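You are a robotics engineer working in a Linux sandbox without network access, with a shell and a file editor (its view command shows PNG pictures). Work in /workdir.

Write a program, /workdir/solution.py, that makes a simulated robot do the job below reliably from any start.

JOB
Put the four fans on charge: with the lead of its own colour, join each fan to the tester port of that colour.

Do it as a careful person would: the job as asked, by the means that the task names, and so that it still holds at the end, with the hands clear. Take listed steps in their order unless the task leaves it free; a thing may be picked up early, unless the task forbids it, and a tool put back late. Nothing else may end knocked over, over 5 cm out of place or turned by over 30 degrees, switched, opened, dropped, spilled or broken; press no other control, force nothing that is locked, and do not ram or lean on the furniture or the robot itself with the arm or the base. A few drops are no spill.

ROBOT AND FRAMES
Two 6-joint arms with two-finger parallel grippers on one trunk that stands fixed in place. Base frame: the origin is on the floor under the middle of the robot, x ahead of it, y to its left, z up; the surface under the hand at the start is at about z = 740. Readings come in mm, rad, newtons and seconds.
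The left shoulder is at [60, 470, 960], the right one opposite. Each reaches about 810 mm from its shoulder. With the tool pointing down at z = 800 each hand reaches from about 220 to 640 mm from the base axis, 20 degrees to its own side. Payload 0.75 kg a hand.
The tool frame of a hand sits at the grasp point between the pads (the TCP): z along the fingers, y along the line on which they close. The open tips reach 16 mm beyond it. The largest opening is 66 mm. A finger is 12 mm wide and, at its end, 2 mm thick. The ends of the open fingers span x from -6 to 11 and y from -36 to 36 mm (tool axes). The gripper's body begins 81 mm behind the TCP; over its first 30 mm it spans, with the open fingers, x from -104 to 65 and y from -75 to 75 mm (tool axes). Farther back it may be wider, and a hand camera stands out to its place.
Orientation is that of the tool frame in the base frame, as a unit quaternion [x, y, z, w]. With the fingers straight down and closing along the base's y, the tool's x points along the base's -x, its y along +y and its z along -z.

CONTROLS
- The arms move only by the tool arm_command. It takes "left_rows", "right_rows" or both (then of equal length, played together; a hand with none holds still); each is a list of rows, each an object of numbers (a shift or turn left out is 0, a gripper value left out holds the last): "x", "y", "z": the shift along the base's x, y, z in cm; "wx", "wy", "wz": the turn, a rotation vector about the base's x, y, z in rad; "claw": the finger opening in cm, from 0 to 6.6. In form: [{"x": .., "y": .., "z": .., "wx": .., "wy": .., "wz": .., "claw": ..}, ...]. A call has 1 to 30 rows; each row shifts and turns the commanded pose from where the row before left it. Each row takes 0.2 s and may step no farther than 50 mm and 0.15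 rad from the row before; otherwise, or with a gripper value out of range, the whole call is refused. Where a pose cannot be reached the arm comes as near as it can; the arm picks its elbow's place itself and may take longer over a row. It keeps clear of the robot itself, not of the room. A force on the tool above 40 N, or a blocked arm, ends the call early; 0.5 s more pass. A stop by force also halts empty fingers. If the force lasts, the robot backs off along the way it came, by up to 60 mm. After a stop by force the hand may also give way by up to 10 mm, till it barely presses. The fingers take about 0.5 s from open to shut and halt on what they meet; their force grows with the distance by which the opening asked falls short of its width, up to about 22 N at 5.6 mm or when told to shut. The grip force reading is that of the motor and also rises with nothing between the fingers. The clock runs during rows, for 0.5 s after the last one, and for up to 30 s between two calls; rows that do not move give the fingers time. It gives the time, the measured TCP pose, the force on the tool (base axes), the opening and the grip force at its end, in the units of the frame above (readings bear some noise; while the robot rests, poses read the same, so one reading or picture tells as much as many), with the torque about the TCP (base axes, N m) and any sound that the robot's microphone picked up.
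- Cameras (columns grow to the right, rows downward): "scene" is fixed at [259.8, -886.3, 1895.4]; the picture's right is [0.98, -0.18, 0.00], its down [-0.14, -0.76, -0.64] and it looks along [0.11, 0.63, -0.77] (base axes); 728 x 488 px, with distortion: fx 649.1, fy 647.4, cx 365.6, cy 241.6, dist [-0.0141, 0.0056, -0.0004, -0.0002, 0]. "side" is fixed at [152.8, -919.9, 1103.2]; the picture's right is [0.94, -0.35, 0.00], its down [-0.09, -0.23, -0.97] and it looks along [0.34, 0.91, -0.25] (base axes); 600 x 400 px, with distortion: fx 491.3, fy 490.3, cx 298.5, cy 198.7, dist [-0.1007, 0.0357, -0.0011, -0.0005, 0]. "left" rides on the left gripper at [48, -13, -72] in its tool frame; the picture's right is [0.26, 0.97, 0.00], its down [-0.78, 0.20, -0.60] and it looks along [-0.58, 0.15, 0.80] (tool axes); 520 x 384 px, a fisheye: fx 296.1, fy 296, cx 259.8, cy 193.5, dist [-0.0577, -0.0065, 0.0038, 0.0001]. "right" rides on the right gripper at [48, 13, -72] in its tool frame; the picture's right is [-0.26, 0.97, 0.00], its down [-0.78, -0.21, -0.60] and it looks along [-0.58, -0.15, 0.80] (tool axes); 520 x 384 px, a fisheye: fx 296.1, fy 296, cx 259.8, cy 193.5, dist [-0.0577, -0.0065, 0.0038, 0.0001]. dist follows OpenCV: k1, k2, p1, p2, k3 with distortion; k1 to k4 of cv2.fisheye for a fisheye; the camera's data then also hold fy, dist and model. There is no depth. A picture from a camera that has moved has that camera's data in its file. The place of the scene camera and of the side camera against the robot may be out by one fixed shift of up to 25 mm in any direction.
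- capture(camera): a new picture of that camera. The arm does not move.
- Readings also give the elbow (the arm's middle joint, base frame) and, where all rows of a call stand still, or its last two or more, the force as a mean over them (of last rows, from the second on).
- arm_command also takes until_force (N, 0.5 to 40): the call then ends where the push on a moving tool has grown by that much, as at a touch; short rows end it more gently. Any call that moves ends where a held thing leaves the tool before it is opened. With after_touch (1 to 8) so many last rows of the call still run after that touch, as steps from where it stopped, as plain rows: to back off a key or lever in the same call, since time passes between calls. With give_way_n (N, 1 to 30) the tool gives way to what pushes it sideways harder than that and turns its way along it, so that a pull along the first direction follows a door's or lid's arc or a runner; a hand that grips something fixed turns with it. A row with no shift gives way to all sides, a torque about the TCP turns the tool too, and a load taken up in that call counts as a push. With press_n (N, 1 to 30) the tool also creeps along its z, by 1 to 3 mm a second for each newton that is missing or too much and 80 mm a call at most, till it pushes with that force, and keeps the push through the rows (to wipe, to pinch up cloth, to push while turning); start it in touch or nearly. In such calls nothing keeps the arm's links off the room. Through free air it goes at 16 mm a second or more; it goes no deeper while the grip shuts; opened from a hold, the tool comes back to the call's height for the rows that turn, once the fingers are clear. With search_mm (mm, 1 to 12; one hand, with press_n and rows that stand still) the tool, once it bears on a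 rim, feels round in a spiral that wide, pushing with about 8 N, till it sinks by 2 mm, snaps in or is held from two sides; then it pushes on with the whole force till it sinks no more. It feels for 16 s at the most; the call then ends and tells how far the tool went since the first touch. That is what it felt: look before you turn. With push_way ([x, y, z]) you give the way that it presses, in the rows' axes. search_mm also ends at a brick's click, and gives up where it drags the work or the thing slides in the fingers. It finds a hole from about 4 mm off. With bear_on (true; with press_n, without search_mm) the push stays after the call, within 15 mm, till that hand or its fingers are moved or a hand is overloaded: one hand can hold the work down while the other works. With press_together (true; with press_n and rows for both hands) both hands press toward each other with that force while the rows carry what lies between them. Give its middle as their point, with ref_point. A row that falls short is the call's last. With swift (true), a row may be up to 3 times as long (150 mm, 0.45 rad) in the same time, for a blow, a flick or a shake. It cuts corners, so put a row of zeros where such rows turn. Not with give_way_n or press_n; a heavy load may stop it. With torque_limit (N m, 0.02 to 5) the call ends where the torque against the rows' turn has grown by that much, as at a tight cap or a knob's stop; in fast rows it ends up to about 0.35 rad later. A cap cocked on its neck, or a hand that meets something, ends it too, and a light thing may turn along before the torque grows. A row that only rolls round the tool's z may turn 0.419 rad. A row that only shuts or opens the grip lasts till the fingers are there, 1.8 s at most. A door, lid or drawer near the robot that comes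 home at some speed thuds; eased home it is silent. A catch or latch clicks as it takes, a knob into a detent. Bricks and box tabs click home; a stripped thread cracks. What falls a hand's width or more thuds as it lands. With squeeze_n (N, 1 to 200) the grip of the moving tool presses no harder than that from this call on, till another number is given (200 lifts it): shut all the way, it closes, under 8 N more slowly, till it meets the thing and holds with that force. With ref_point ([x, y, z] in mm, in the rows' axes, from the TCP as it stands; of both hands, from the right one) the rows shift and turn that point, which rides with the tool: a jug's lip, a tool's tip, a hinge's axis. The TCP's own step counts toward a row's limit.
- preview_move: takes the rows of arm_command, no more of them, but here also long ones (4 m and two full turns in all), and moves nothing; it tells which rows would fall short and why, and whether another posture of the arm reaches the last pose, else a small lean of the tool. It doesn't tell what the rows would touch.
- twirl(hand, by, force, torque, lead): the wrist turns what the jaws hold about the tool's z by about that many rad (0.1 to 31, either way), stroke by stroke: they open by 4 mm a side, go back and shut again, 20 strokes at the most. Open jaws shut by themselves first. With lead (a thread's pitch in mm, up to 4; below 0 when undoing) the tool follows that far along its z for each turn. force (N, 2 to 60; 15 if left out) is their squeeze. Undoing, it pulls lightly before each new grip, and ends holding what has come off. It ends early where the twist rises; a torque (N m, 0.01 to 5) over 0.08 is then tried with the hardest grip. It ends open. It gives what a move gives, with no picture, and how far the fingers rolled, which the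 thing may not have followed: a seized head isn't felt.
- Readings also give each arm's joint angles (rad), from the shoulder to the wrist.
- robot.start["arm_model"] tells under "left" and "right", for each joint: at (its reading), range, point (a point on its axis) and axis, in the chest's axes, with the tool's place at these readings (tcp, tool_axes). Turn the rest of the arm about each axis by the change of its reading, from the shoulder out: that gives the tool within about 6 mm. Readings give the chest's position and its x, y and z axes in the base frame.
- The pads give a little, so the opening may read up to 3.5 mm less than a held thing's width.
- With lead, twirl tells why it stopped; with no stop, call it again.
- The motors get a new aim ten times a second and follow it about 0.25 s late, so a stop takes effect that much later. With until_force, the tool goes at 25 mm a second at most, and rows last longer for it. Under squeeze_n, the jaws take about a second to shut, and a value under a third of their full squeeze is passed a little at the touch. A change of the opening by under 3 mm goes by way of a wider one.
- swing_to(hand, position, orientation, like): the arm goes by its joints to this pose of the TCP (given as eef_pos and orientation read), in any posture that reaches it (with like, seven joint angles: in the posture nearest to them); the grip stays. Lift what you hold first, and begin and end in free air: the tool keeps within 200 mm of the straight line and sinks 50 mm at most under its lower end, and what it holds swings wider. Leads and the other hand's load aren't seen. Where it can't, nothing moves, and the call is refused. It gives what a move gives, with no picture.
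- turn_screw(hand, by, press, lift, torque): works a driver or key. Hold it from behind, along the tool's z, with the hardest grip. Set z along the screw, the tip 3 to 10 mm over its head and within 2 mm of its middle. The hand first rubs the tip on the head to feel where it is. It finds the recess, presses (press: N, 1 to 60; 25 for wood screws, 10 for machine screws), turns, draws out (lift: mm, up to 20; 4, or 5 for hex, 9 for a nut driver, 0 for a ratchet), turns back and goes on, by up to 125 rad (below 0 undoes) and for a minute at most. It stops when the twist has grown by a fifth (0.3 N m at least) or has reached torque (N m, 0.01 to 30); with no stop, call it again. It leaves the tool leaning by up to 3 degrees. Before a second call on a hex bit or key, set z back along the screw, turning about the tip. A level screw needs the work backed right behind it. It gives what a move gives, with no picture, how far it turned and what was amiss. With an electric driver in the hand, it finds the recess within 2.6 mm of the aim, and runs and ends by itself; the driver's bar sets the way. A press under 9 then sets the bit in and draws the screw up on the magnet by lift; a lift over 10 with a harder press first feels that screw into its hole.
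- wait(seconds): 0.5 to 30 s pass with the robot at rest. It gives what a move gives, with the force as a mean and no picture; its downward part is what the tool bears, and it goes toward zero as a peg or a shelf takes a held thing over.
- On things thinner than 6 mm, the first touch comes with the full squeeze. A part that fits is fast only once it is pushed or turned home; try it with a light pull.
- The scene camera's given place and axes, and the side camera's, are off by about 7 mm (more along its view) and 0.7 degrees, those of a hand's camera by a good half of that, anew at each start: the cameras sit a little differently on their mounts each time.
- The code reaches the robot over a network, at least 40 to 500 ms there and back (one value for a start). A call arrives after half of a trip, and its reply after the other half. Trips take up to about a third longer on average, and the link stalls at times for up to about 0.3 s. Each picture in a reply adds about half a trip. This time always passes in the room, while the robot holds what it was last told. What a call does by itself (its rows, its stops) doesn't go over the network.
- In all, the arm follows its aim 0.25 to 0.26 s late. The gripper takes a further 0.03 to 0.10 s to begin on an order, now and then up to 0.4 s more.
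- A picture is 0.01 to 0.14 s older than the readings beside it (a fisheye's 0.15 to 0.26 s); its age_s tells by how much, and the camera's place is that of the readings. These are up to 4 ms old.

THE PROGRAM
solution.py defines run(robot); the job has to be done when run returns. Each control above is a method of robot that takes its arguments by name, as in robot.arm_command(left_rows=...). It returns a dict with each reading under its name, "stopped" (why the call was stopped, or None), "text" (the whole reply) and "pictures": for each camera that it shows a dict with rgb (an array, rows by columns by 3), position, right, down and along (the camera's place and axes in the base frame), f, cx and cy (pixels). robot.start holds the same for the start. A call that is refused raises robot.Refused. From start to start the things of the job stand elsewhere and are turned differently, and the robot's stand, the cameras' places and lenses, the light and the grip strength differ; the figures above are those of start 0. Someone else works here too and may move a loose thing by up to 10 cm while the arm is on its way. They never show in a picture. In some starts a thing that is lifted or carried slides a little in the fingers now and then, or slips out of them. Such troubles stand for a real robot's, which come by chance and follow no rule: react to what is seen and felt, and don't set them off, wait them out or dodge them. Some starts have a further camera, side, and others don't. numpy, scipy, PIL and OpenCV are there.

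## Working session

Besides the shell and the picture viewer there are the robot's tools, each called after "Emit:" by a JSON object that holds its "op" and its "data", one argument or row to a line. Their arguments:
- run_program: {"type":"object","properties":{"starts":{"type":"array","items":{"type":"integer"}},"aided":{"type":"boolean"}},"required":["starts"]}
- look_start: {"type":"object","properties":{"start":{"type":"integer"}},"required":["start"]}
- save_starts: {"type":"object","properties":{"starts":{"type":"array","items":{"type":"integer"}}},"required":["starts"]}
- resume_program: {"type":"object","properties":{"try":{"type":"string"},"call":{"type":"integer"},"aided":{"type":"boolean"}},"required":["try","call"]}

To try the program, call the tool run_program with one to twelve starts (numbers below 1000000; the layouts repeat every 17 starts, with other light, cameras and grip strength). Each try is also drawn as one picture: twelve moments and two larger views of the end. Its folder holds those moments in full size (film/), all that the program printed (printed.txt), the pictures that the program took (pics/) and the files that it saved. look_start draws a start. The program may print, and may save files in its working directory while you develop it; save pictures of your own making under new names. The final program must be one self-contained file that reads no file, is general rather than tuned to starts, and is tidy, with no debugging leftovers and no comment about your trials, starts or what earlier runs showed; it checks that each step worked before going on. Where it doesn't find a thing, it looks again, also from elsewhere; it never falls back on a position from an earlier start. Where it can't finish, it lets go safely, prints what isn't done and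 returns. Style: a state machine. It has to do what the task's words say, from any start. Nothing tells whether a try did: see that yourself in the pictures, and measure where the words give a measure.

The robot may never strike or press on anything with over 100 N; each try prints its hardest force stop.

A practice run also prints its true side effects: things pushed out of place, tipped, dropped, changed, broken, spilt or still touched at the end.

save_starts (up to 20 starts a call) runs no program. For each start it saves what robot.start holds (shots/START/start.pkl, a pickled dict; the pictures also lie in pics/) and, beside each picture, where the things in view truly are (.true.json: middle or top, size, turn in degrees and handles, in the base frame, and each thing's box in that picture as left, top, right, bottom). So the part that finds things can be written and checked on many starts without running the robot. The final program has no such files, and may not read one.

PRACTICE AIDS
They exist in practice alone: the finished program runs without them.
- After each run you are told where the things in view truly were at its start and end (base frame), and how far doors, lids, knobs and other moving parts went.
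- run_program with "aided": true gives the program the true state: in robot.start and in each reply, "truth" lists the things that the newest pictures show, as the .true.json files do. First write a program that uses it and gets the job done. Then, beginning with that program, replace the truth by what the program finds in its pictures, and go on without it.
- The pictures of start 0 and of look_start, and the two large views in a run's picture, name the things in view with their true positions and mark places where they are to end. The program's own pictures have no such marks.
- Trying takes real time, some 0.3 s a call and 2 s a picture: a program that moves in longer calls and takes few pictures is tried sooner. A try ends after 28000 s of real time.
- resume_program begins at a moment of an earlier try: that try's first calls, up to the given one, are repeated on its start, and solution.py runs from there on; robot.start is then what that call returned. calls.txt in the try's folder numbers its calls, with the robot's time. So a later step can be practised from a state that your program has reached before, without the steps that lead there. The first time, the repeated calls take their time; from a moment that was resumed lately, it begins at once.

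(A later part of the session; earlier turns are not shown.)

```bash
cd /workdir && cat src/e_plan.py
```

```text
# ---------------------------------------------------------------- planning

LEAN = np.radians(32)  # So far the hand has to lean to clear the fans' heads when it plugs in.
GRIP_BEHIND = 2.0      # The fingertips take a plug so far behind its middle that they stay off the socket.
FOREARM_RADIUS = 36.0
ARCH_HALF = 235.0      # A lead that is plugged in at both ends arches over the table within so far of the middle.

Grip = namedtuple("Grip", "arm pose opening cost")


def hover_over(pose):
    return shifted(pose, 30 * Z - 8 * pose[:3, 2])


def under_arches(places):
    return (np.abs(places[..., 1]) < ARCH_HALF) & (places[..., 0] < TESTER_DEPTH)


def cheapest(grips):
    return min(filter(None, grips), key=lambda grip: grip.cost, default=None)


class Room:
    """What an arm has to keep clear of, and ways round it."""

    def __init__(self, stand_edge):
        self.stand_edge = stand_edge
        self.seated = {}

    def distance(self, points):
        x, y, z = points.T
        gaps = [distance_to_bench(points), outside(x - self.stand_edge, z - STAND_TOP + TABLE_Z)]
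        for plug in self.seated.values():
            px, py, pz = plug.pose[:3, 3]
            gaps.append(outside(beyond(x - px, (-40, 14)), np.abs(y - py) - 8, np.abs(z - pz) - 5))
        return np.min(gaps, 0)

    def clearance(self, arm, angles, opening):
        """The gap between the room and the hand, the forearm and what is held. The fingers may touch the table."""
        pose = arm.calibration.true_pose(angles)
        body = carry(pose, HAND_BODY)
        elbow, wrist = carry(arm.calibration.bench, arm.chain.forward(angles)[1][[2, 4]])
        points = [finger_points(opening)] + (plug_solids(arm.held) + [nose_of(arm.held)] if arm.held else [])
        return min(self.distance(np.vstack([body, carry(pose, np.vstack(points))])).min(), body[:, 2].min(),
                   self.distance(np.linspace(elbow, wrist, 15)).min() - FOREARM_RADIUS)

    def room_at(self, arm, pose, opening):
        angles = arm.posture_for(pose)
        return -np.inf if angles is None else self.clearance(arm, angles, opening)

    def anchor_of(self, plug):
        """The other end of a plug's lead, if that is plugged in."""
        return self.seated.get((plug.colour, OTHER_END[plug.kind]))

    def slack(self, plug, places):
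        """How much cable would be left over with a plug at these places."""
        anchor = self.anchor_of(plug)
        if anchor is None:
            return np.full(np.shape(places)[:-1], LEAD_LENGTH)
        return LEAD_LENGTH - 70 - np.linalg.norm(places - carry(anchor.pose, -45 * X), axis=-1)

    def leg_cost(self, arm, ends, opening, height, least):
        """The length of a move by the joints, with more for going low or close by things; infinite if blocked."""
        first, last = (arm.calibration.true_pose(angles) for angles in ends)
        length = np.linalg.norm(step_to(last, first) * (1, 1, 1, 90, 90, 90)) + 30 * abs(ends[1][3] - ends[0][3])
        count = int(length / 18) + 1
        cost = 30.0
        for angles in np.linspace(*ends, 2 * count + 1)[1::2]:
            gap = self.clearance(arm, angles, opening)
            tip = carry(arm.calibration.true_pose(angles), TIP)
            if gap < least or tip[2] < min(25, carry(first, TIP)[2] - 2):
                return np.inf
            toll = 1 + max(0, 35 - gap) / 8 + 2 * (tip[2] < height - 20)
            if arm.held:
                trails_over_bench = distance_to_bench(tip[None] * (1, 1, 0) + 20 * Z)[0] < 25
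                toll += 6 * trails_over_bench + max(0, -self.slack(arm.held, tip)) / 3
            cost += toll * length / count
        return cost

    def route(self, arm, goal, opening, height):
        """Sets of joint angles that take the arm to a pose with its fingertips at about this height, or None."""
        end = arm.posture_for(goal)
        if end is None:
            return None
        nodes = [arm.angles, end]
        for pose in (arm.pose, goal):
            tip = carry(pose, TIP)
            raised = shifted(pose, max(0, height - tip[2]) * Z)
            outward = np.sign(tip[1]) * Y
            stops = [raised, shifted(raised, 130 * outward), shifted(pose, 130 * outward + 30 * Z),
                     shifted(raised, -70 * X), shifted(pose, -70 * X), shifted(pose, -70 * pose[:3, 2]),
                     shifted(pose, (-80, 0, height) + 290 * outward - tip)]
            stops += [hand_pose((x, 0, z) + 340 * outward, 0, 0.3) for x in (-70, 90) for z in (height, 280)]
            nodes += [angles for angles in map(arm.posture_for, stops) if angles is not None]
        gaps = [self.clearance(arm, angles, opening) for angles in nodes]
        least = min(12, gaps[0] - 2, gaps[1] - 2)
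        nodes = [angles for angles, gap in zip(nodes, gaps) if gap >= least]
        poses = [arm.calibration.true_pose(angles) for angles in nodes]
        costs = np.array([[30 + np.linalg.norm(step_to(a, b) * (1, 1, 1, 90, 90, 90)) for a in poses] for b in poses])
        checked = set()
        while True:
            total, before = dijkstra(costs, indices=0, return_predecessors=True)
            if np.isinf(total[1]):
                return None
            order = [1]
            while order[0] != 0:
                order.insert(0, before[order[0]])
            legs = [leg for leg in zip(order, order[1:]) if leg not in checked]
            if not legs:
                return [nodes[i] for i in order[1:]]
            for a, b in legs:
                costs[a, b] = self.leg_cost(arm, (nodes[a], nodes[b]), opening, height, least)
                checked.add((a, b))

    def viewpoint(self, arm, spot):
        """A pose from which the hand's camera has a clear view of a spot, as straight down as can be, or None."""
        x, y, _ = spot - arm.shoulder
        choices = product((0, 0.6, -0.6, 1.3, -1.3, 2.0, -2.0), (-0.3, 0.0, 0.3, -0.7), (250, 330, 180))
        for swing, lean, distance in sorted(choices, key=lambda c: abs(c[0]) + abs(c[1] + 0.3) + abs(c[2] - 250) / 150):
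            pose = hand_pose((0, 0, 0), np.arctan2(y, x) + swing, lean)
            camera = pose @ arm.mount
            eye = spot - distance * unit(camera[:3, 2] - 0.15 * camera[:3, 1])
            pose = shifted(pose, eye - camera[:3, 3])
            if self.distance(np.linspace(spot, eye, 30)).min() > 0 and self.room_at(arm, pose, 66) > 25:
                return pose
        return None

    def check_grip(self, arm, pose, opening, cost):
        """A grip with the fingers at this pose, if the arm has room for it and for coming down to it."""
        postures = [arm.posture_for(pose), arm.posture_for(hover_over(pose))]
        if postures[0] is None or postures[1] is None or np.abs(postures[0] - postures[1]).max() > 1.0:
            return None
        gap = min(self.clearance(arm, angles, opening) for angles in postures)
        reach = np.linalg.norm(pose[:3, 3] - arm.shoulder)
        return Grip(arm, pose, opening, cost + max(0, 16 - gap) / 8 + reach / 1000) if gap > 4 else None

    def plugging_grip(self, arm, plug):
        """A grip from behind with which the hand can plug in. The jaws straighten a plug that lies a little askew."""
        tip = carry(footprint(plug.pose), -GRIP_BEHIND * X) + level_of(plug) * Z
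        return cheapest(self.check_grip(arm, hand_pose(tip, yaw_of(plug.pose) + skew, LEAN + more),
                                        PLUGS[plug.kind].width + 17, 5 * abs(more) + 2 * abs(skew))
                        for skew, more in product((0, 0.15, -0.15, 0.3, -0.3), (0, 0.08)))

    def any_grip(self, arm, plug, opening):
        """The most upright grip across a plug that the arm has room for. Shut fingers go on top of the plug."""
        skews = (0, 0.25, -0.25) if opening else (0, 0.4, -0.4, 0.8, -0.8, 1.2, -1.2, 1.6)
        choices = product((0, np.pi), skews, (0.2, 0.55, -0.2, -0.5), (0, 0.2, -0.2) + (0.4, -0.4, 0.6, -0.6) * (not opening))
        costs = {(flip, skew, lean, roll): 0.15 * flip + abs(skew) * (2 if opening else 0.2) + 0.5 * abs(lean - 0.3) + 3 * abs(roll)
                 for flip, skew, lean, roll in choices}
        floor = level_of(plug) + (0 if opening else 2 * depth_of(PLUGS[plug.kind], plug.pose[:3, :3]))
        best = None
        for flip, skew, lean, roll in sorted(costs, key=costs.get):
            cost = costs[flip, skew, lean, roll]
            if best and cost + 0.7 >= best.cost:
                break
            pose = hand_pose((0, 0, 0), yaw_of(plug.pose) + flip + skew, lean, roll)
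            tips = carry(pose, box_corners((-1.25, TIP[0]), (-opening / 2, opening / 2), TIP[2:]))
            lowest = tips[np.argsort(tips[:, 2])[:2]].mean(0)
            middle = tips.mean(0) if opening else lowest
            pose = shifted(pose, np.r_[plug.pose[:2, 3] - middle[:2], floor - tips[:, 2].min()])
            best = cheapest([best, self.check_grip(arm, pose, opening, cost)])
        return best
```

```bash
cd /workdir && cat src/f_find.py src/g_skills.py
```

```text
# ---------------------------------------------------------------- finding things

TILTS = [(0, np.pi / 2), (0.45, 0), (-0.25, 0), (0.3, 0.7), (0.3, -0.7)]  # Pitch and roll.


def spread(*deviations):
    return np.diag(np.square(deviations))


def find_mount(shots, mount):
    """The camera's true pose on the hand, from pictures of the fingers at known openings."""
    grid = np.stack(np.meshgrid(*[np.arange(-13, 13.1)] * 3), -1).reshape(-1, 3)
    score = 0
    for view, opening in shots:
        edges = finger_edges(opening)
        normals = edges.outline(view, mount)[1]
        pixels = view.project(edges.point - grid[:, None], mount)
        light = np.log(cv2.GaussianBlur(view.image.mean(2), (0, 0), 1) + 0.05)
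        score = score + (sample(light, pixels + 3 * normals) - sample(light, pixels - 3 * normals)).sum(1)
    mount, covariance = shifted(mount, grid[score.argmax()]), spread(3, 3, 3, 0.005, 0.005, 0.005)
    shares = []
    for view, opening in shots:
        fit = fit_edges(view, finger_edges(opening), lambda step: nudged(mount, step), covariance, (5, 3, 2, 2))
        mount = nudged(mount, fit.step)
        covariance = np.linalg.inv(np.linalg.inv(covariance) + 0.5 * fit.information)
        shares.append(fit.matched.mean())
    return mount if np.mean(shares) > 0.6 else None


def find_plates(view):
    """The middle pixel of each port's plate that shows whole: a coloured rectangle on black."""
    plates = {}
    for colour in HUES:
        for contour in cv2.findContours(view.colour_mask(colour), cv2.RETR_EXTERNAL, cv2.CHAIN_APPROX_NONE)[0]:
            if len(contour) < 40 or not sample(view.usable, contour[:, 0], smooth=False).all():
                continue
            middle = view.on_plane(contour[:, 0].mean(0), 2, PORT_Z)
            outline = view.on_plane(contour[:, 0], 0, middle[0])
            width, height = np.ptp(outline[:, 1:], axis=0)
            fill = cv2.contourArea(outline[:, 1:].astype(np.float32)) / max(width * height, 1)
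            around = sample(view.hsv, view.project(middle + 1.3 * (outline - middle)))[:, 2]
            if 26 < width < 54 and 20 < height < 48 and fill > 0.7 and np.percentile(around, 70) < 0.5:
                plates[colour] = view.project(0.5 * (outline.min(0) + outline.max(0)))
    return plates


def read_fan_colour(view, y):
    """The colour of the fan at this place, or None if it does not show clearly."""
    face = view.hull_mask([box_corners(HANDLE_XS[:1], (y - 10, y + 10), (115, HEAD_Z + 10))])
    counts = {colour: int((view.colour_mask(colour, 0.17) & face & view.usable).sum()) for colour in HUES}
    first, second = sorted(counts, key=counts.get, reverse=True)[:2]
    return first if counts[first] > 0.3 * face.sum() + 40 + 3 * counts[second] else None


def resting(shape, place, yaw, pitch=0.0, roll=0.0):
    """The pose of a plug that touches a level surface at a place."""
    rotation = turn(yaw * Z) @ turn(pitch * Y) @ turn(roll * X)
    return frame(rotation, place + depth_of(shape, rotation) * Z)


def level_grid(middle, half):
    steps = np.arange(-half, half + 0.01)
    return np.stack(np.meshgrid(middle[0] + steps, middle[1] + steps, middle[2]), -1)[:, :, 0]


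def plug_seeds(view, mask, height):
    """Places at a height where the colour lies too broad to be cable."""
    eye, above = view.pose[:3, 3], view.pose[2, 3] - height
    if above < 20 or not mask.any():
        return []
    points = level_grid(np.r_[eye[:2] + 0.5 * above * view.pose[:2, 2], height], 1.8 * above)
    flat = sample(mask, view.project(points), smooth=False)
    flat &= np.linalg.norm(points - eye, axis=-1) < 2.4 * above
    depth = cv2.GaussianBlur(cv2.distanceTransform(flat, cv2.DIST_L2, 5), (0, 0), 1.2)
    seeds = []
    while depth.max() > 3.4 and len(seeds) < 8:
        row, column = np.unravel_index(depth.argmax(), depth.shape)
        seeds.append(points[row, column])
        cv2.circle(depth, (int(column), int(row)), 12, 0, -1)
    return seeds


def rough_plug_poses(view, evidence, seed):
    """The places and headings near a seed at which a plug's outline suits the colour best."""
    shape = PLUGS["narrow"]._replace(width=14.5)
    patch = sample(evidence, view.project(level_grid(seed, 46)))
    slant = (seed - view.pose[:3, 3])[:2] / (view.pose[2, 3] - seed[2])
    results = []
    for yaw in np.radians(np.arange(0, 360, 10)):
        parts = []
        for solid in (plug_body(shape), plug_sleeve(shape)):
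            points = solid @ turn(yaw * Z).T
            corners = np.round((points[:, :2] + points[:, 2:] * slant + 36) * 16).astype(np.int32)
            parts.append(cv2.fillConvexPoly(np.zeros((73, 73), np.uint8), cv2.convexHull(corners), 1, shift=4))
        body, sleeve = parts
        template = np.where(body, 1, np.where(sleeve, 2, np.where(grown(body, 4) > grown(sleeve, 2), -0.7, 0)))
        scores = cv2.matchTemplate(patch, template.astype(np.float32), cv2.TM_CCORR)
        row, column = np.unravel_index(scores.argmax(), scores.shape)
        results.append((scores.max(), seed + (column - 10, row - 10, 0), yaw))
    first = max(results, key=lambda result: result[0])
    second = max((r for r in results if abs(wrap(r[2] - first[2])) > 0.6), key=lambda result: result[0])
    return [first[1:], second[1:]]


def fit_plug(view, plug, covariance, reaches, mask, hidden=0.4):
    """Fit a plug's outline to its colour, starting from where it is. The score tells how well it suits the picture."""
    shape, step = PLUGS[plug.kind], np.zeros(6)

    def place_camera(step):
        return inverse(nudged(plug.pose, step)) @ view.pose

    for stage in (reaches, (2, 2)):
        camera = place_camera(step)
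        past_sleeve = view.without(view.hull_mask([plug_sleeve(shape)], camera, margin=2))
        edges = plug_edges(shape, plug.colour, camera[:3, 3])
        fit = fit_edges(past_sleeve, edges, place_camera, covariance, stage, step, mask)
        step = fit.step
    camera = place_camera(step)
    body, sleeve = (view.hull_mask([solid], camera) for solid in (plug_body(shape), plug_sleeve(shape)))
    outline = fit.matched.sum() / max(fit.seen.sum(), (1 - hidden) * len(fit.seen))
    score = outline * min(1, view.share(mask, body) / 0.85) ** 2
    score *= min(1, 0.25 + view.share(mask, sleeve & (1 - grown(body, 1))))
    return plug._replace(pose=nudged(plug.pose, step), score=score, distance=np.linalg.norm(camera[:3, 3]))


def fit_lying_plug(view, colour, kinds, seed, level, mask):
    """The plug that suits the colour round a seed best. If none that lies flat does, it may be tilted or on its side."""
    scale = view.focal[0] / np.linalg.norm(seed - view.pose[:3, 3])
    guesses = rough_plug_poses(view, (2.0 * mask - view.usable).astype(np.float32), seed)

    def best_fit(tilts, covariance):
        fits = []
        for (place, yaw), kind, tilt in product(guesses, kinds, tilts):
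            pose = resting(PLUGS[kind], np.r_[place[:2], level], yaw, *tilt)
            ray = place - view.pose[:3, 3]
            pose[:2, 3] += ray[:2] * (pose[2, 3] - place[2]) / ray[2]
            fits.append(fit_plug(view, Plug(colour, kind, pose), covariance, (2 + 1.5 * scale, 2 + 0.5 * scale), mask))
        return max(fits, key=lambda plug: plug.score)

    flat = best_fit([(0, 0)], spread(3, 3, 1.2, 0.02, 0.02, 0.12))
    if flat.score > 0.72:
        return flat
    tilted = best_fit(TILTS, spread(3, 3, 2, 0.15, 0.15, 0.15))
    return max(flat, tilted._replace(score=tilted.score - 0.2), key=lambda plug: plug.score)


def find_plugs(view, colour, kinds, level):
    """The plugs of this colour and these kinds that lie at a level in this picture, the clearest first."""
    view = view.past_other_leads(colour)
    mask = view.lead_mask(colour) & view.usable
    plugs = []
    for seed in plug_seeds(view, mask, level + 4.5):
        clear = [plug for plug in plugs if plug.score > 0.7]
        if len(clear) == len(kinds):
            break
        if all(np.linalg.norm(carry(inverse(plug.pose), seed) / (24, 9, 99)) > 1 for plug in clear):
            plugs.append(fit_lying_plug(view, colour, kinds, seed, level, mask))
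    plugs.sort(key=lambda plug: -plug.score)
    return [plug for i, plug in enumerate(plugs)
            if plug.score > 0.42 and all(gap_between(plug.pose, other.pose) > 12 for other in plugs[:i])]


def fit_held_plug(view, held, mount):
    """The plug in the fingers as this picture shows it. It is told from the paler fans by its own saturation."""
    view = view.past_other_leads(held.colour)
    view.pose = inverse(held.pose) @ mount
    around = view.hull_mask([plug_body(PLUGS[held.kind])], margin=8) & view.usable & view.lead_mask(held.colour)
    mask = view.colour_mask(held.colour, 0.82 * np.percentile(np.r_[view.hsv[around > 0, 1], 0.5], 75))

    def fit(start):
        return fit_plug(view, held._replace(pose=start), spread(2, 0.4, 1, 0.015, 0.06, 0.015), (8, 4), mask, 0.65)

    best = fit(np.eye(4))
    if best.score < 0.8:
        starts = [frame(turn(pitch * Y), (x, 0, z)) for x, z, pitch in product((-6, 0, 6), (-4, 0, 4), (-0.3, 0, 0.3))]
        other = max(map(fit, starts), key=lambda plug: plug.score)
        best = other if other.score > best.score + 0.12 else best
    # The plug's distance shows only by its size, so a small change along the line of sight is mostly noise.
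    rise, sight = best.pose[2, 3], view.pose[:3, 3]
    noise = 0.6 * rise / max(sight[2], 25) * sight if abs(rise) < 2.2 else 0
    return best._replace(pose=held.pose @ shifted(best.pose, -noise))


def shows_plug(view, plug):
    """Whether a plug's colour fills the place where it should be; None if too little of that place shows."""
    view = view.past_other_leads(plug.colour)
    body, sleeve = (view.hull_mask([solid]) for solid in plug_solids(plug))
    if np.count_nonzero(body & view.usable) < 0.4 * np.count_nonzero(body) + 20:
        return None
    if level_of(plug) < HOLDER_TOP:
        return view.share(view.lead_mask(plug.colour), body) > 0.66
    # In front of its fan, a plug stands out only by being more vivid.
    handle = view.hull_mask([box_corners(HANDLE_XS[:1], plug.pose[1, 3] + (-17, 17), (100, 145))])
    vividness = view.hsv[..., 1] * view.hsv[..., 2] * view.colour_mask(plug.colour, 0.1)
    inside, beside = (vividness[(part & view.usable) > 0] for part in (body, handle & (1 - grown(body | sleeve, 3))))
    return bool(np.median(inside) > 1.6 * np.median(beside)) if len(beside) else None


class TableMap:
    """What the hand cameras have shown of the table: where the plugs lie and where each lead runs."""

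    PITCH = 5.0
    SURE_DISTANCE = 180.0  # From farther off, the two ends of a lead can be mistaken for each other.

    def __init__(self, room):
        self.room = room
        xs, ys = np.arange(-230, 301, self.PITCH), np.arange(-600, 601, self.PITCH)
        self.cells = np.stack(np.meshgrid(xs, ys, [2.0]), -1)[:, :, 0]
        self.open = room.distance(self.cells.reshape(-1, 3)).reshape(len(ys), len(xs)) > 0
        self.unseen = self.open.copy()
        self.traces = {colour: np.zeros_like(self.open) for colour in HUES}
        self.plugs = []
        self.hints = {}

    def distances(self, place):
        return np.linalg.norm(self.cells[..., :2] - place[:2], axis=-1)

    def cell_of(self, place):
        return np.unravel_index(self.distances(place).argmin(), self.open.shape)

    def note(self, view):
        view = view.without(view.hull_mask(fan_solids(), margin=2))
        table = view.without(view.hull_mask(tester_solids((0, TESTER_DEPTH), (0, TESTER_TOP)), margin=2))
        top = view.without(1 - view.hull_mask(tester_solids((0, TESTER_DEPTH), (TESTER_TOP + 2, TESTER_TOP + 14))))
        eye, pixels = view.pose[:3, 3], view.project(self.cells)
        shown = sample(table.usable, pixels, smooth=False) > 0
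        shown &= np.linalg.norm(self.cells - eye, axis=-1) < min(420, 2.3 * eye[2])
        clear = cv2.erode(shown.astype(np.uint8), disc(5)) > 0
        self.unseen &= ~clear
        for colour in HUES:
            self.traces[colour][shown] = sample(grown(view.lead_mask(colour), 2), pixels, smooth=False)[shown]
            kinds = [kind for kind in PLUGS if (colour, kind) not in self.room.seated]
            found = kinds and find_plugs(table, colour, kinds, 0) + find_plugs(top, colour, kinds, TESTER_TOP)
            found = sorted(found, key=lambda plug: -plug.score)[:len(kinds)]
            self.forget(lambda old: old.colour == colour and (
                clear[self.cell_of(old.pose[:3, 3])] or any(gap_between(old.pose, new.pose) < 12 for new in found)))
            self.plugs = found + self.plugs

    def forget(self, stale):
        """Drop the sightings that are stale, and keep their places as hints for the next search."""
        self.hints.update({plug[:2]: plug.pose[:3, 3] for plug in reversed(self.plugs) if stale(plug)})
        self.plugs = [plug for plug in self.plugs if not stale(plug)]

    def find(self, colour, kind):
        """The newest clear sighting of this plug, or else one that may have been taken for the lead's other end."""
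        plugs = [plug for plug in self.plugs if plug.colour == colour]
        others = sum(plug.kind != kind for plug in plugs) + ((colour, OTHER_END[kind]) in self.room.seated)
        fitting = [plug for plug in plugs if plug.kind == kind or others > 1 and plug.distance > self.SURE_DISTANCE]
        return min(fitting, key=lambda plug: (plug.kind != kind, plug.score < 0.6), default=None)

    def likeliest(self, missing, start):
        """The unseen spot where these plugs are likeliest to be, or None. It counts as seen from now on."""
        weights = np.zeros(self.open.shape, np.float32)
        for colour, kind in missing:
            weight = 0.05 + (cv2.distanceTransform(1 - self.traces[colour].astype(np.uint8), cv2.DIST_L2, 3) < 14)
            if (colour, kind) in self.hints:
                weight = weight + 6 * np.exp(-0.5 * (self.distances(self.hints[colour, kind]) / 70) ** 2)
            weights += weight * (self.room.slack(Plug(colour, kind, None), self.cells) > -90)
        weights = cv2.GaussianBlur(weights * self.unseen, (0, 0), 12) * self.unseen / (400 + self.distances(start))
        if weights.max() <= 0:
            return None
        spot = self.cells.reshape(-1, 3)[weights.argmax()]
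        self.unseen &= self.distances(spot) > 45
        return spot

    def free_radius(self, plug):
        """How far each cell is from other leads, from other plugs and from the edge of the open table."""
        taken = ~self.open | np.any([trace for colour, trace in self.traces.items() if colour != plug.colour], 0)
        for other in self.plugs:
            taken |= self.distances(other.pose[:3, 3]) < 20
        return self.PITCH * cv2.distanceTransform(np.pad(1 - taken.astype(np.uint8), 1), cv2.DIST_L2, 5)[1:-1, 1:-1]

    def neighbours(self, plug):
        return [other for other in self.plugs if gap_between(other.pose, plug.pose) > 9]

    def hems_in(self, plug, opening):
        """Whether another plug lies where the fingers have to come down."""
        beside = np.linspace(PLUGS[plug.kind].width / 2, opening / 2 + 2, 4)
        points = carry(plug.pose, box_corners((-9, -3, 3), np.r_[-beside, beside], [0]))
        return any((np.abs(carry(inverse(other.pose), points)) < (21, PLUGS[other.kind].width / 2, 9)).all(1).any()
                   for other in self.neighbours(plug))
# ---------------------------------------------------------------- getting about and taking bearings

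PARK_HEIGHT, CRUISE_HEIGHT = 290.0, 170.0

# Fingertips, heading and lean of the left hand; the right hand's are mirrored.
CALIBRATION_VIEWS = [((-110, 90, 110), 0.0, LEAN), ((-90, 200, 120), -0.44, 0.17), ((-100, 60, 150), 0.44, 0.35)]


class Surveyor:
    """Moves the arms about and finds out where the bench stands."""

    def __init__(self, robot):
        self.robot = robot
        self.arms = {side: Arm(robot, side) for side in ("left", "right")}
        self.bench_place, self.room = None, None
        self.port_colours, self.fan_colours = None, [None] * len(FAN_YS)

    def parking_pose(self, arm):
        return arm.calibration.bench @ hand_pose((300, arm.sign * 420, TABLE_Z + PARK_HEIGHT))

    def clear_start(self, arm):
        """Rise above the fans, wherever they stand, and go to the arm's own side."""
        raised = shifted(arm.pose, max(0, PARK_HEIGHT - arm.tip[2]) * Z)
        arm.move(raised, self.parking_pose(arm))

    def park(self, arm):
        goal = self.parking_pose(arm)
        return gap_between(arm.pose, goal) < 70 or any(self.go(arm, goal, CRUISE_HEIGHT, 66) for _ in range(3))

    def travel(self, arm, goal, height=CRUISE_HEIGHT, opening=None):
        """Go to a pose by a free way, with the other arm parked. Tells whether the arm got there."""
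        parked = all(self.park(other) for other in self.arms.values() if other is not arm)
        return parked and self.go(arm, goal, height, opening)

    def go(self, arm, goal, height, opening):
        arm.slop = np.eye(4)
        path = self.room.route(arm, goal, max(arm.opening, opening or 0), height)
        return path is not None and arm.follow(path, opening, stride=30 if arm.held else 40, rest=1)

    def calibrate(self, arm):
        """Find the camera on the hand and the bench in the camera, then refine both from further poses."""
        if not (any(self.measure_mount(arm) for _ in range(3)) and self.find_bench(arm)):
            return False
        for (x, y, z), yaw, lean in CALIBRATION_VIEWS:
            if self.travel(arm, hand_pose((x, arm.sign * y, z), arm.sign * yaw, lean), z):
                self.track(arm, arm.look(), (10, 6, 3, 2, 2))
        return True

    def measure_mount(self, arm):
        shots = []
        for opening in (30, 66):
            arm.grip(opening)
            shots.append((arm.capture(), arm.opening))
        mount = find_mount(shots, arm.read_mount)
        if mount is not None:
            arm.mount = mount
        return mount is not None

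    def find_bench(self, arm):
        """Sweep the camera along the table until all the ports have shown, and take a first bearing."""
        arm.calibration.reset(TABLE_Z * Z)
        arm.slop = np.eye(4)
        middle = 50 if self.bench_place is None else self.bench_place[1]
        places = {}
        for aside in (20, -70, 120, -160, 220, 20):
            arm.move(hand_pose((295, middle + arm.sign * aside, 160), 0, np.radians(34)), rest=1)
            view = arm.look()
            plates = find_plates(view)
            places.update({colour: view.on_plane(pixel, 2, PORT_Z) for colour, pixel in plates.items()})
            if len(places) == len(PORT_YS):
                self.port_colours = sorted(places, key=lambda colour: -places[colour][1])
                self.bench_place = np.mean(list(places.values()), 0) * (1, 1, 0) + TABLE_Z * Z
                self.room = Room(STAND_EDGE - self.bench_place[0])
            if self.port_colours and len(plates) >= 2 and self.take_bearing(arm, view, plates):
                return True
        return False

    def take_bearing(self, arm, view, plates):
        points = np.array([(0, PORT_YS[self.port_colours.index(colour)], PORT_Z) for colour in plates])
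        pixels = np.array(list(plates.values()))
        calibration = arm.calibration
        calibration.reset(self.bench_place)
        pose, jacobian = calibration.predict(arm.angles, view.read_tool, arm.mount)
        root = np.linalg.cholesky(jacobian @ calibration.covariance @ jacobian.T)
        result = least_squares(lambda u: np.r_[(view.project(points, nudged(pose, root @ u)) - pixels).ravel(), u],
                               np.zeros(6))
        view.pose = nudged(pose, root @ result.x)
        if result.cost < 40:
            self.read_fans(view)
            if self.track(arm, view, (12, 8, 4, 2, 2), root @ result.x):
                return True
        calibration.reset(TABLE_Z * Z)
        return False

    def read_fans(self, view):
        self.fan_colours = [colour or read_fan_colour(view, y) for colour, y in zip(self.fan_colours, FAN_YS)]

    def track(self, arm, view, reaches=(5, 3, 2, 2), start=None):
        """Find the camera's true pose from the edges of the bench, and learn from it."""
        calibration = arm.calibration
        pose, jacobian = calibration.predict(arm.angles, view.read_tool, arm.mount)
        covariance = jacobian @ calibration.covariance @ jacobian.T + calibration.SLOP
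        edges = bench_edges(pose[:3, 3], self.port_colours, self.fan_colours)
        fit = fit_edges(self.past_plugs(arm, view), edges, lambda step: nudged(pose, step), covariance, reaches, start)
        if fit.matched.sum() < max(30, 0.55 * fit.seen.sum()):
            return False
        calibration.update(jacobian, fit.information, fit.pull)
        view.pose = nudged(pose, fit.step)
        arm.slop = inverse(calibration.true_pose(arm.angles, view.read_tool)) @ view.pose @ inverse(arm.mount)
        self.read_fans(view)
        return True

    def past_plugs(self, arm, view):
        """The part of a picture that no plug in a socket or in the fingers hides."""
        plugs = list(self.room.seated.values())
        if arm.held:
            plugs.append(arm.held._replace(pose=view.pose @ inverse(arm.mount) @ arm.held.pose))
        return view.without(view.hull_mask([solid for plug in plugs for solid in plug_solids(plug, 25)], margin=3))

    def seat_of(self, colour, kind):
        """The pose of a plug in its socket."""
        ys, colours = (PORT_YS, self.port_colours) if kind == "wide" else (FAN_YS, self.fan_colours)
        return seated_pose(kind, ys[colours.index(colour)])

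    def fan_shift(self, arm, view, colour):
        """How far a fan's socket is from its usual place: the fan stands loose in its holder."""
        edges = bench_edges(view.pose[:3, 3], self.port_colours, [c if c == colour else None for c in self.fan_colours])
        edges.items = [item for item in edges.items if item[-1].split()[0] in ("handle", "socket", "head")]
        seat = self.seat_of(colour, "narrow")
        view = self.past_plugs(arm, view)
        fit = fit_edges(view, edges.done(), lambda step: seat @ inverse(nudged(seat, step)) @ view.pose,
                        spread(1.5, 1.5, 0.5, 0.02, 0.03, 0.03), (6, 4, 2, 2))
        mouth = PLUGS["narrow"].length / 2 * X
        return carry(nudged(seat, fit.step), mouth) - carry(seat, mouth)
```

```bash
cd /workdir && cat src/h_hands.py
```

```text
# ---------------------------------------------------------------- handling the plugs

SQUEEZE = 0.9  # By so much the opening reads less than the width of a held plug.
CARRY_HEIGHTS = {"wide": 70.0, "narrow": CRUISE_HEIGHT}
LAYING_OPENING = 36.0
CARRIER = hand_pose((0, 0, 0), 0, LEAN)


class Worker(Surveyor):
    """The things that a hand can do with a plug. Each tells whether it worked."""

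    map = None

    def look(self, arm):
        view = arm.look()
        self.map.note(self.past_plugs(arm, view))
        return view

    def look_at(self, spot):
        for arm in sorted(self.arms.values(), key=lambda arm: np.linalg.norm(arm.shoulder - spot)):
            pose = self.room.viewpoint(arm, spot)
            if pose is not None and self.travel(arm, pose, opening=66):
                self.look(arm)
                return

    def search(self, wanted, looks):
        """Look at the likeliest places until these plugs have all shown."""
        self.map.unseen = self.map.open.copy()
        spot = min((arm.tip for arm in self.arms.values()), key=lambda tip: tip[2])
        for _ in range(looks):
            spot = self.map.likeliest([key for key in wanted if not self.map.find(*key)], spot)
            if spot is None:
                break
            self.look_at(spot)

    def arms_for(self, colour, kind):
        """The arms that reach this plug's socket."""
        pose = shifted(CARRIER, self.seat_of(colour, kind)[:3, 3] + (-GRIP_BEHIND, 0, -PLUGS[kind].height / 2))
        return [arm for arm in self.arms.values() if all(arm.posture_for(shifted(pose, x * X)) is not None for x in (-75, 6))]

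    def plugging_grip(self, plug):
        return cheapest(self.room.plugging_grip(arm, plug) for arm in self.arms_for(*plug[:2]))

    def any_grip(self, plug, opening):
        return cheapest(self.room.any_grip(arm, plug, opening) for arm in self.arms.values()
                        if np.linalg.norm(plug.pose[:3, 3] - arm.shoulder) < 800)

    def straddle(self, grip, plug):
        """Bring the fingers down on both sides of a plug. Gives the plug as it then shows, or None.

        They open only just above it, so that no lead that arches over it gets between them.
        """
        arm, shape = grip.arm, PLUGS[plug.kind]
        hold = inverse(footprint(plug.pose)) @ grip.pose
        for _ in range(3):
            goal = footprint(plug.pose) @ hold
            above = shifted(goal, (2 * depth_of(shape, plug.pose[:3, :3]) + 6) * Z)
            if not (arm.move(above, stride=12) and arm.grip(grip.opening) and arm.settle(goal, 1.5)):
                return None
            view = arm.look().past_other_leads(plug.colour)
            seen = fit_plug(view, plug, spread(3, 3, 0.5, 0.03, 0.05, 0.1), (14, 8, 4), view.lead_mask(plug.colour))
            if seen.score < 0.4:
                return plug
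            plug = seen
            along, aside, up = carry(inverse(footprint(plug.pose)), arm.tip) - carry(hold, TIP)
            if -5 < along < 3.5 and abs(aside) < (grip.opening - shape.width) / 2 - 1.5 and up < 3.5:
                return plug
            arm.move(shifted(arm.pose, 20 * Z), touching=True)
        return None

    def grasp(self, arm, plug):
        """Shut the fingers on the plug between them and lift it, unless they have caught more or less than that."""
        shape = PLUGS[plug.kind]
        if not (arm.grip(0, rest=3) and shape.height - 2 < arm.opening + SQUEEZE < shape.width + 1.4):
            return False
        across = arm.pose[:3, 1] * np.sign(arm.pose[:3, 1] @ plug.pose[:3, 1])
        place = plug.pose[:3, 3] - across * ((plug.pose[:3, 3] - arm.tip) @ across)
        place[2] = carry(arm.pose, finger_points(arm.opening))[:, 2].min() + shape.height / 2 + 0.2
        pose = frame(turn(np.arctan2(-across[0], across[1]) * Z), place)
        arm.held = plug._replace(pose=inverse(arm.pose) @ pose)
        self.map.forget(lambda other: gap_between(other.pose, plug.pose) < 9)
        arm.move(hover_over(arm.pose), stride=15)
        return self.still_holds(arm)

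    def still_holds(self, arm):
        """Whether the fingers have anything between them. If not, the plug is to be sought below them."""
        if arm.held and arm.opening < 2:
            self.map.hints[arm.held[:2]] = arm.tip
            self.let_go(arm, 30)
        return arm.held is not None

    def let_go(self, arm, opening):
        """Open the fingers and draw them off. The lead's other end may have been dragged along meanwhile."""
        if arm.held:
            colour, arm.held = arm.held.colour, None
            self.map.forget(lambda plug: plug.colour == colour)
        arm.grip(opening)
        arm.move(hover_over(arm.pose), stride=20)

    def holds_by_sides(self, arm):
        return abs(arm.opening + SQUEEZE - PLUGS[arm.held.kind].width) < 1.4

    def holds_well(self, arm, view):
        """Whether this picture shows the plug sitting in the fingers so that it can be plugged in."""
        plug = fit_held_plug(view, arm.held, arm.mount)
        if plug.score > 0.45:
            arm.held = plug
        ahead, _, height, _, pitch, _ = step_to(CARRIER @ arm.held.pose, np.eye(4))
        return self.holds_by_sides(arm) and -4.3 < ahead < 11 and -1 < height < 11 and -0.22 < pitch < 0.33

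    def plugging_pose(self, arm, place):
        """The tool pose with the held plug's nose at a place, and as straight as the room under the heads allows."""
        askew = step_to(CARRIER @ arm.held.pose, np.eye(4))[3:]
        rotation = turn(-np.clip(askew, (-0.04, -0.06, -0.05), (0.04, 0.2, 0.05))) @ CARRIER[:3, :3]
        return frame(rotation, place - rotation @ nose_of(arm.held))

    def mouth_of(self, plug):
        return carry(self.seat_of(*plug[:2]), PLUGS[plug.kind].length / 2 * X)

    def waiting_pose(self, arm):
        return self.plugging_pose(arm, self.mouth_of(arm.held) - 62 * X)

    def bring_to_socket(self, arm):
        return self.travel(arm, self.waiting_pose(arm), CARRY_HEIGHTS[arm.held.kind])

    def back_off(self, arm):
        arm.relax()
        arm.move(shifted(arm.pose, -20 * X), stride=5, touching=True)
        arm.move(self.waiting_pose(arm), stride=15, rest=1)

    def line_up(self, arm, offset):
        """Come up to the socket and measure where it is. Gives the place that the nose has to enter, or None."""
        mouth = self.mouth_of(arm.held) + offset
        if not (arm.run_up(self.plugging_pose(arm, mouth - 22 * X), -30 * X) and arm.creep(nose_of(arm.held), mouth - 12 * X)):
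            return None
        view = arm.look()
        if not (self.track(arm, view) and self.holds_well(arm, view)):
            return None
        return mouth + self.fan_shift(arm, view, arm.held.colour) if arm.held.kind == "narrow" else mouth

    def push_home(self, arm, mouth):
        """Creep into the socket and push ever harder till the plug snaps in; give up where it bears on the rim."""
        nose, idle_force = nose_of(arm.held), arm.force[0]
        arm.heard.discard("snap")
        if not all(arm.creep(nose, mouth + depth * X) for depth in (-6, -1.5, 3)):
            return False
        for _ in range(10):
            entered = carry(arm.pose, nose)[0] - mouth[0] > 2.8
            too_hard = idle_force - arm.force[0] > (26 if entered else 12)
            if "snap" in arm.heard or too_hard or not arm.push(nose, X, 3 * X):
                break
        return "snap" in arm.heard

    def leave_in_socket(self, arm):
        plug = Plug(*arm.held[:2], self.seat_of(*arm.held[:2]))
        arm.relax()
        self.let_go(arm, 28)
        arm.move(shifted(arm.pose, (-30, 0, 40)))
        self.room.seated[plug[:2]] = plug

    def draw_out(self, arm):
        """Take the held plug far out to the side and then high up, which draws the other end into the open."""
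        side = np.sign(arm.tip[1])
        for place in ((110, side * 540, 70), (-30, side * 540, 430)):
            goals = [shifted(arm.pose, place - arm.tip), hand_pose(place, 0, LEAN), hand_pose(place)]
            goal = next((goal for goal in goals if arm.posture_for(goal) is not None), None)
            if goal is None or not self.travel(arm, goal, place[2]):
                return False
        return True

    def laying_costs(self, plug, cells, free):
        """Good places for a plug are free, close by, handy for both arms, and stretch the cable if it twists the plug."""
        slack = self.room.slack(plug, cells)
        costs = np.abs(np.linalg.norm(cells - plug.pose[:3, 3], axis=1) - 70) / 150 + np.maximum(0, 50 - free) / 12
        costs += np.maximum(0, 15 - slack) + np.maximum(0, cells[:, 0] - 40) / 120
        if plug.kind == "narrow":
            costs += 3 * under_arches(cells)
        if not lies_flat(plug):
            costs += np.minimum(slack, 300) / 80
        return np.where((free > 20) & (np.abs(cells[:, 1]) < 480), costs, np.inf)

    def handy_place(self, grip, plug, tilt):
        """The hand's pose for laying the held plug where a good plugging grip can be had, heading away from its cable."""
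        cells = self.map.cells[::5, ::5].reshape(-1, 3) * (1, 1, 0)
        costs = self.laying_costs(plug, cells, self.map.free_radius(plug)[::5, ::5].ravel())
        source = carry(footprint((self.room.anchor_of(plug) or plug).pose), -130 * X)
        away = np.arctan2(cells[:, 1] - source[1], cells[:, 0] - source[0])
        hand = inverse(shifted(footprint(plug.pose), level_of(plug) * Z)) @ grip.pose
        hand = frame(turn(tilt * X), 15 * abs(tilt) * Z) @ hand
        inserters, opening = self.arms_for(*plug[:2]), PLUGS[plug.kind].width + 17

        def cost(cell, yaw):
            return costs[cell] + 0.35 * abs(wrap(yaw - yaw_of(plug.pose))) + 0.7 * abs(wrap(yaw - away[cell]))

        choices = product(np.flatnonzero(costs < 12), np.arange(16) * np.pi / 8)
        for cell, yaw in sorted(choices, key=lambda choice: cost(*choice)):
            pose = frame(turn(yaw * Z), cells[cell]) @ hand
            pickups = [hand_pose(cells[cell] + ahead * heading(yaw), yaw + skew, LEAN)
                       for ahead, skew in ((0, 0), (15, 0.3), (15, -0.3))]
            if (any(all(self.room.room_at(arm, pickup, opening) > 14 for pickup in pickups) for arm in inserters)
                    and self.room.check_grip(grip.arm, pose, LAYING_OPENING, 0) and self.glide_to(grip.arm, pose)):
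                return pose
        return None

    def glide_to(self, arm, pose):
        """Poses on a way down that draws the held plug forward, so that its cable comes to lie flat; None if blocked."""
        back = 45 * Z - 70 * heading(yaw_of(pose @ arm.held.pose))
        poses = [shifted(pose, share * back + 12 * Z) for share in (1, 0.5, 0)]
        postures = [arm.posture_for(pose) for pose in poses]
        if any(angles is None or self.room.clearance(arm, angles, arm.opening) < 8 for angles in postures):
            return None
        return poses if np.abs(np.diff(postures, axis=0)).max() < 0.6 else None

    def lay_down(self, arm, pose):
        way = self.glide_to(arm, pose) or [hover_over(pose), shifted(pose, 12 * Z)]
        if not (self.travel(arm, way[0], CARRY_HEIGHTS["wide"]) and arm.move(*way[1:], stride=15)):
            return False
        arm.settle(pose, -1)
        self.map.hints[arm.held[:2]] = arm.tip
        self.let_go(arm, LAYING_OPENING)
        return True

    def drag(self, grip, plug):
        """Press on a plug with shut fingers and slide it to where it has more room."""
        arm, place = grip.arm, plug.pose[:3, 3]
        others = [other.pose[:3, 3] for other in self.map.neighbours(plug)]

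        def worth(shift):
            way = place + np.linspace(0.3, 1, 4)[:, None] * shift
            room = min(self.room.room_at(arm, shifted(grip.pose, share * shift), 0) for share in (0.35, 0.7, 1))
            if room < 4 or self.room.distance(way + 3 * Z).min() < 6 or self.room.slack(plug, way[-1]) < -30:
                return -np.inf
            apart = np.min([np.full(4, 45.0)] + [np.linalg.norm(way - other, axis=1) for other in others], 0)
            return min(room, 50) + min(self.room.distance(way[-1:])[0], 70) + apart.mean() + apart.min()

        shift = max((length * heading(yaw) for length in (90, 50) for yaw in np.arange(12) * np.pi / 6), key=worth)
        if np.isinf(worth(shift)):
            return False
        pressed = shifted(grip.pose, -9 * Z)
        done = (arm.move(shifted(grip.pose, 8 * Z), stride=14) and arm.move(pressed, stride=6, touching=True)
                and arm.move(shifted(pressed, shift), stride=12, touching=True))
        self.map.forget(lambda other: other.colour == plug.colour)
        self.map.hints[plug[:2]] = arm.tip
        arm.move(hover_over(arm.pose), stride=15, touching=True)
        return done

    def empty_sockets(self):
        """The plugs that should be in their sockets and that the pictures show to be gone."""
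        verdicts = {key: [] for key in self.room.seated}
        for side, aside in product((1, -1), (110, 55, 170)):
            keys = [key for key, plug in self.room.seated.items() if side * plug.pose[1, 3] > 0 and not any(verdicts[key])]
            pose = hand_pose((-70, side * aside, 200), 0, 0.1)
            for arm in sorted(self.arms.values(), key=lambda arm: np.linalg.norm(arm.shoulder - pose[:3, 3])):
                if keys and self.travel(arm, pose, 200, opening=66):
                    view = arm.look()
                    self.track(arm, view)
                    for key in keys:
                        verdicts[key].append(shows_plug(view, self.room.seated[key]))
                    break
        return [key for key, shown in verdicts.items() if False in shown and True not in shown]
```

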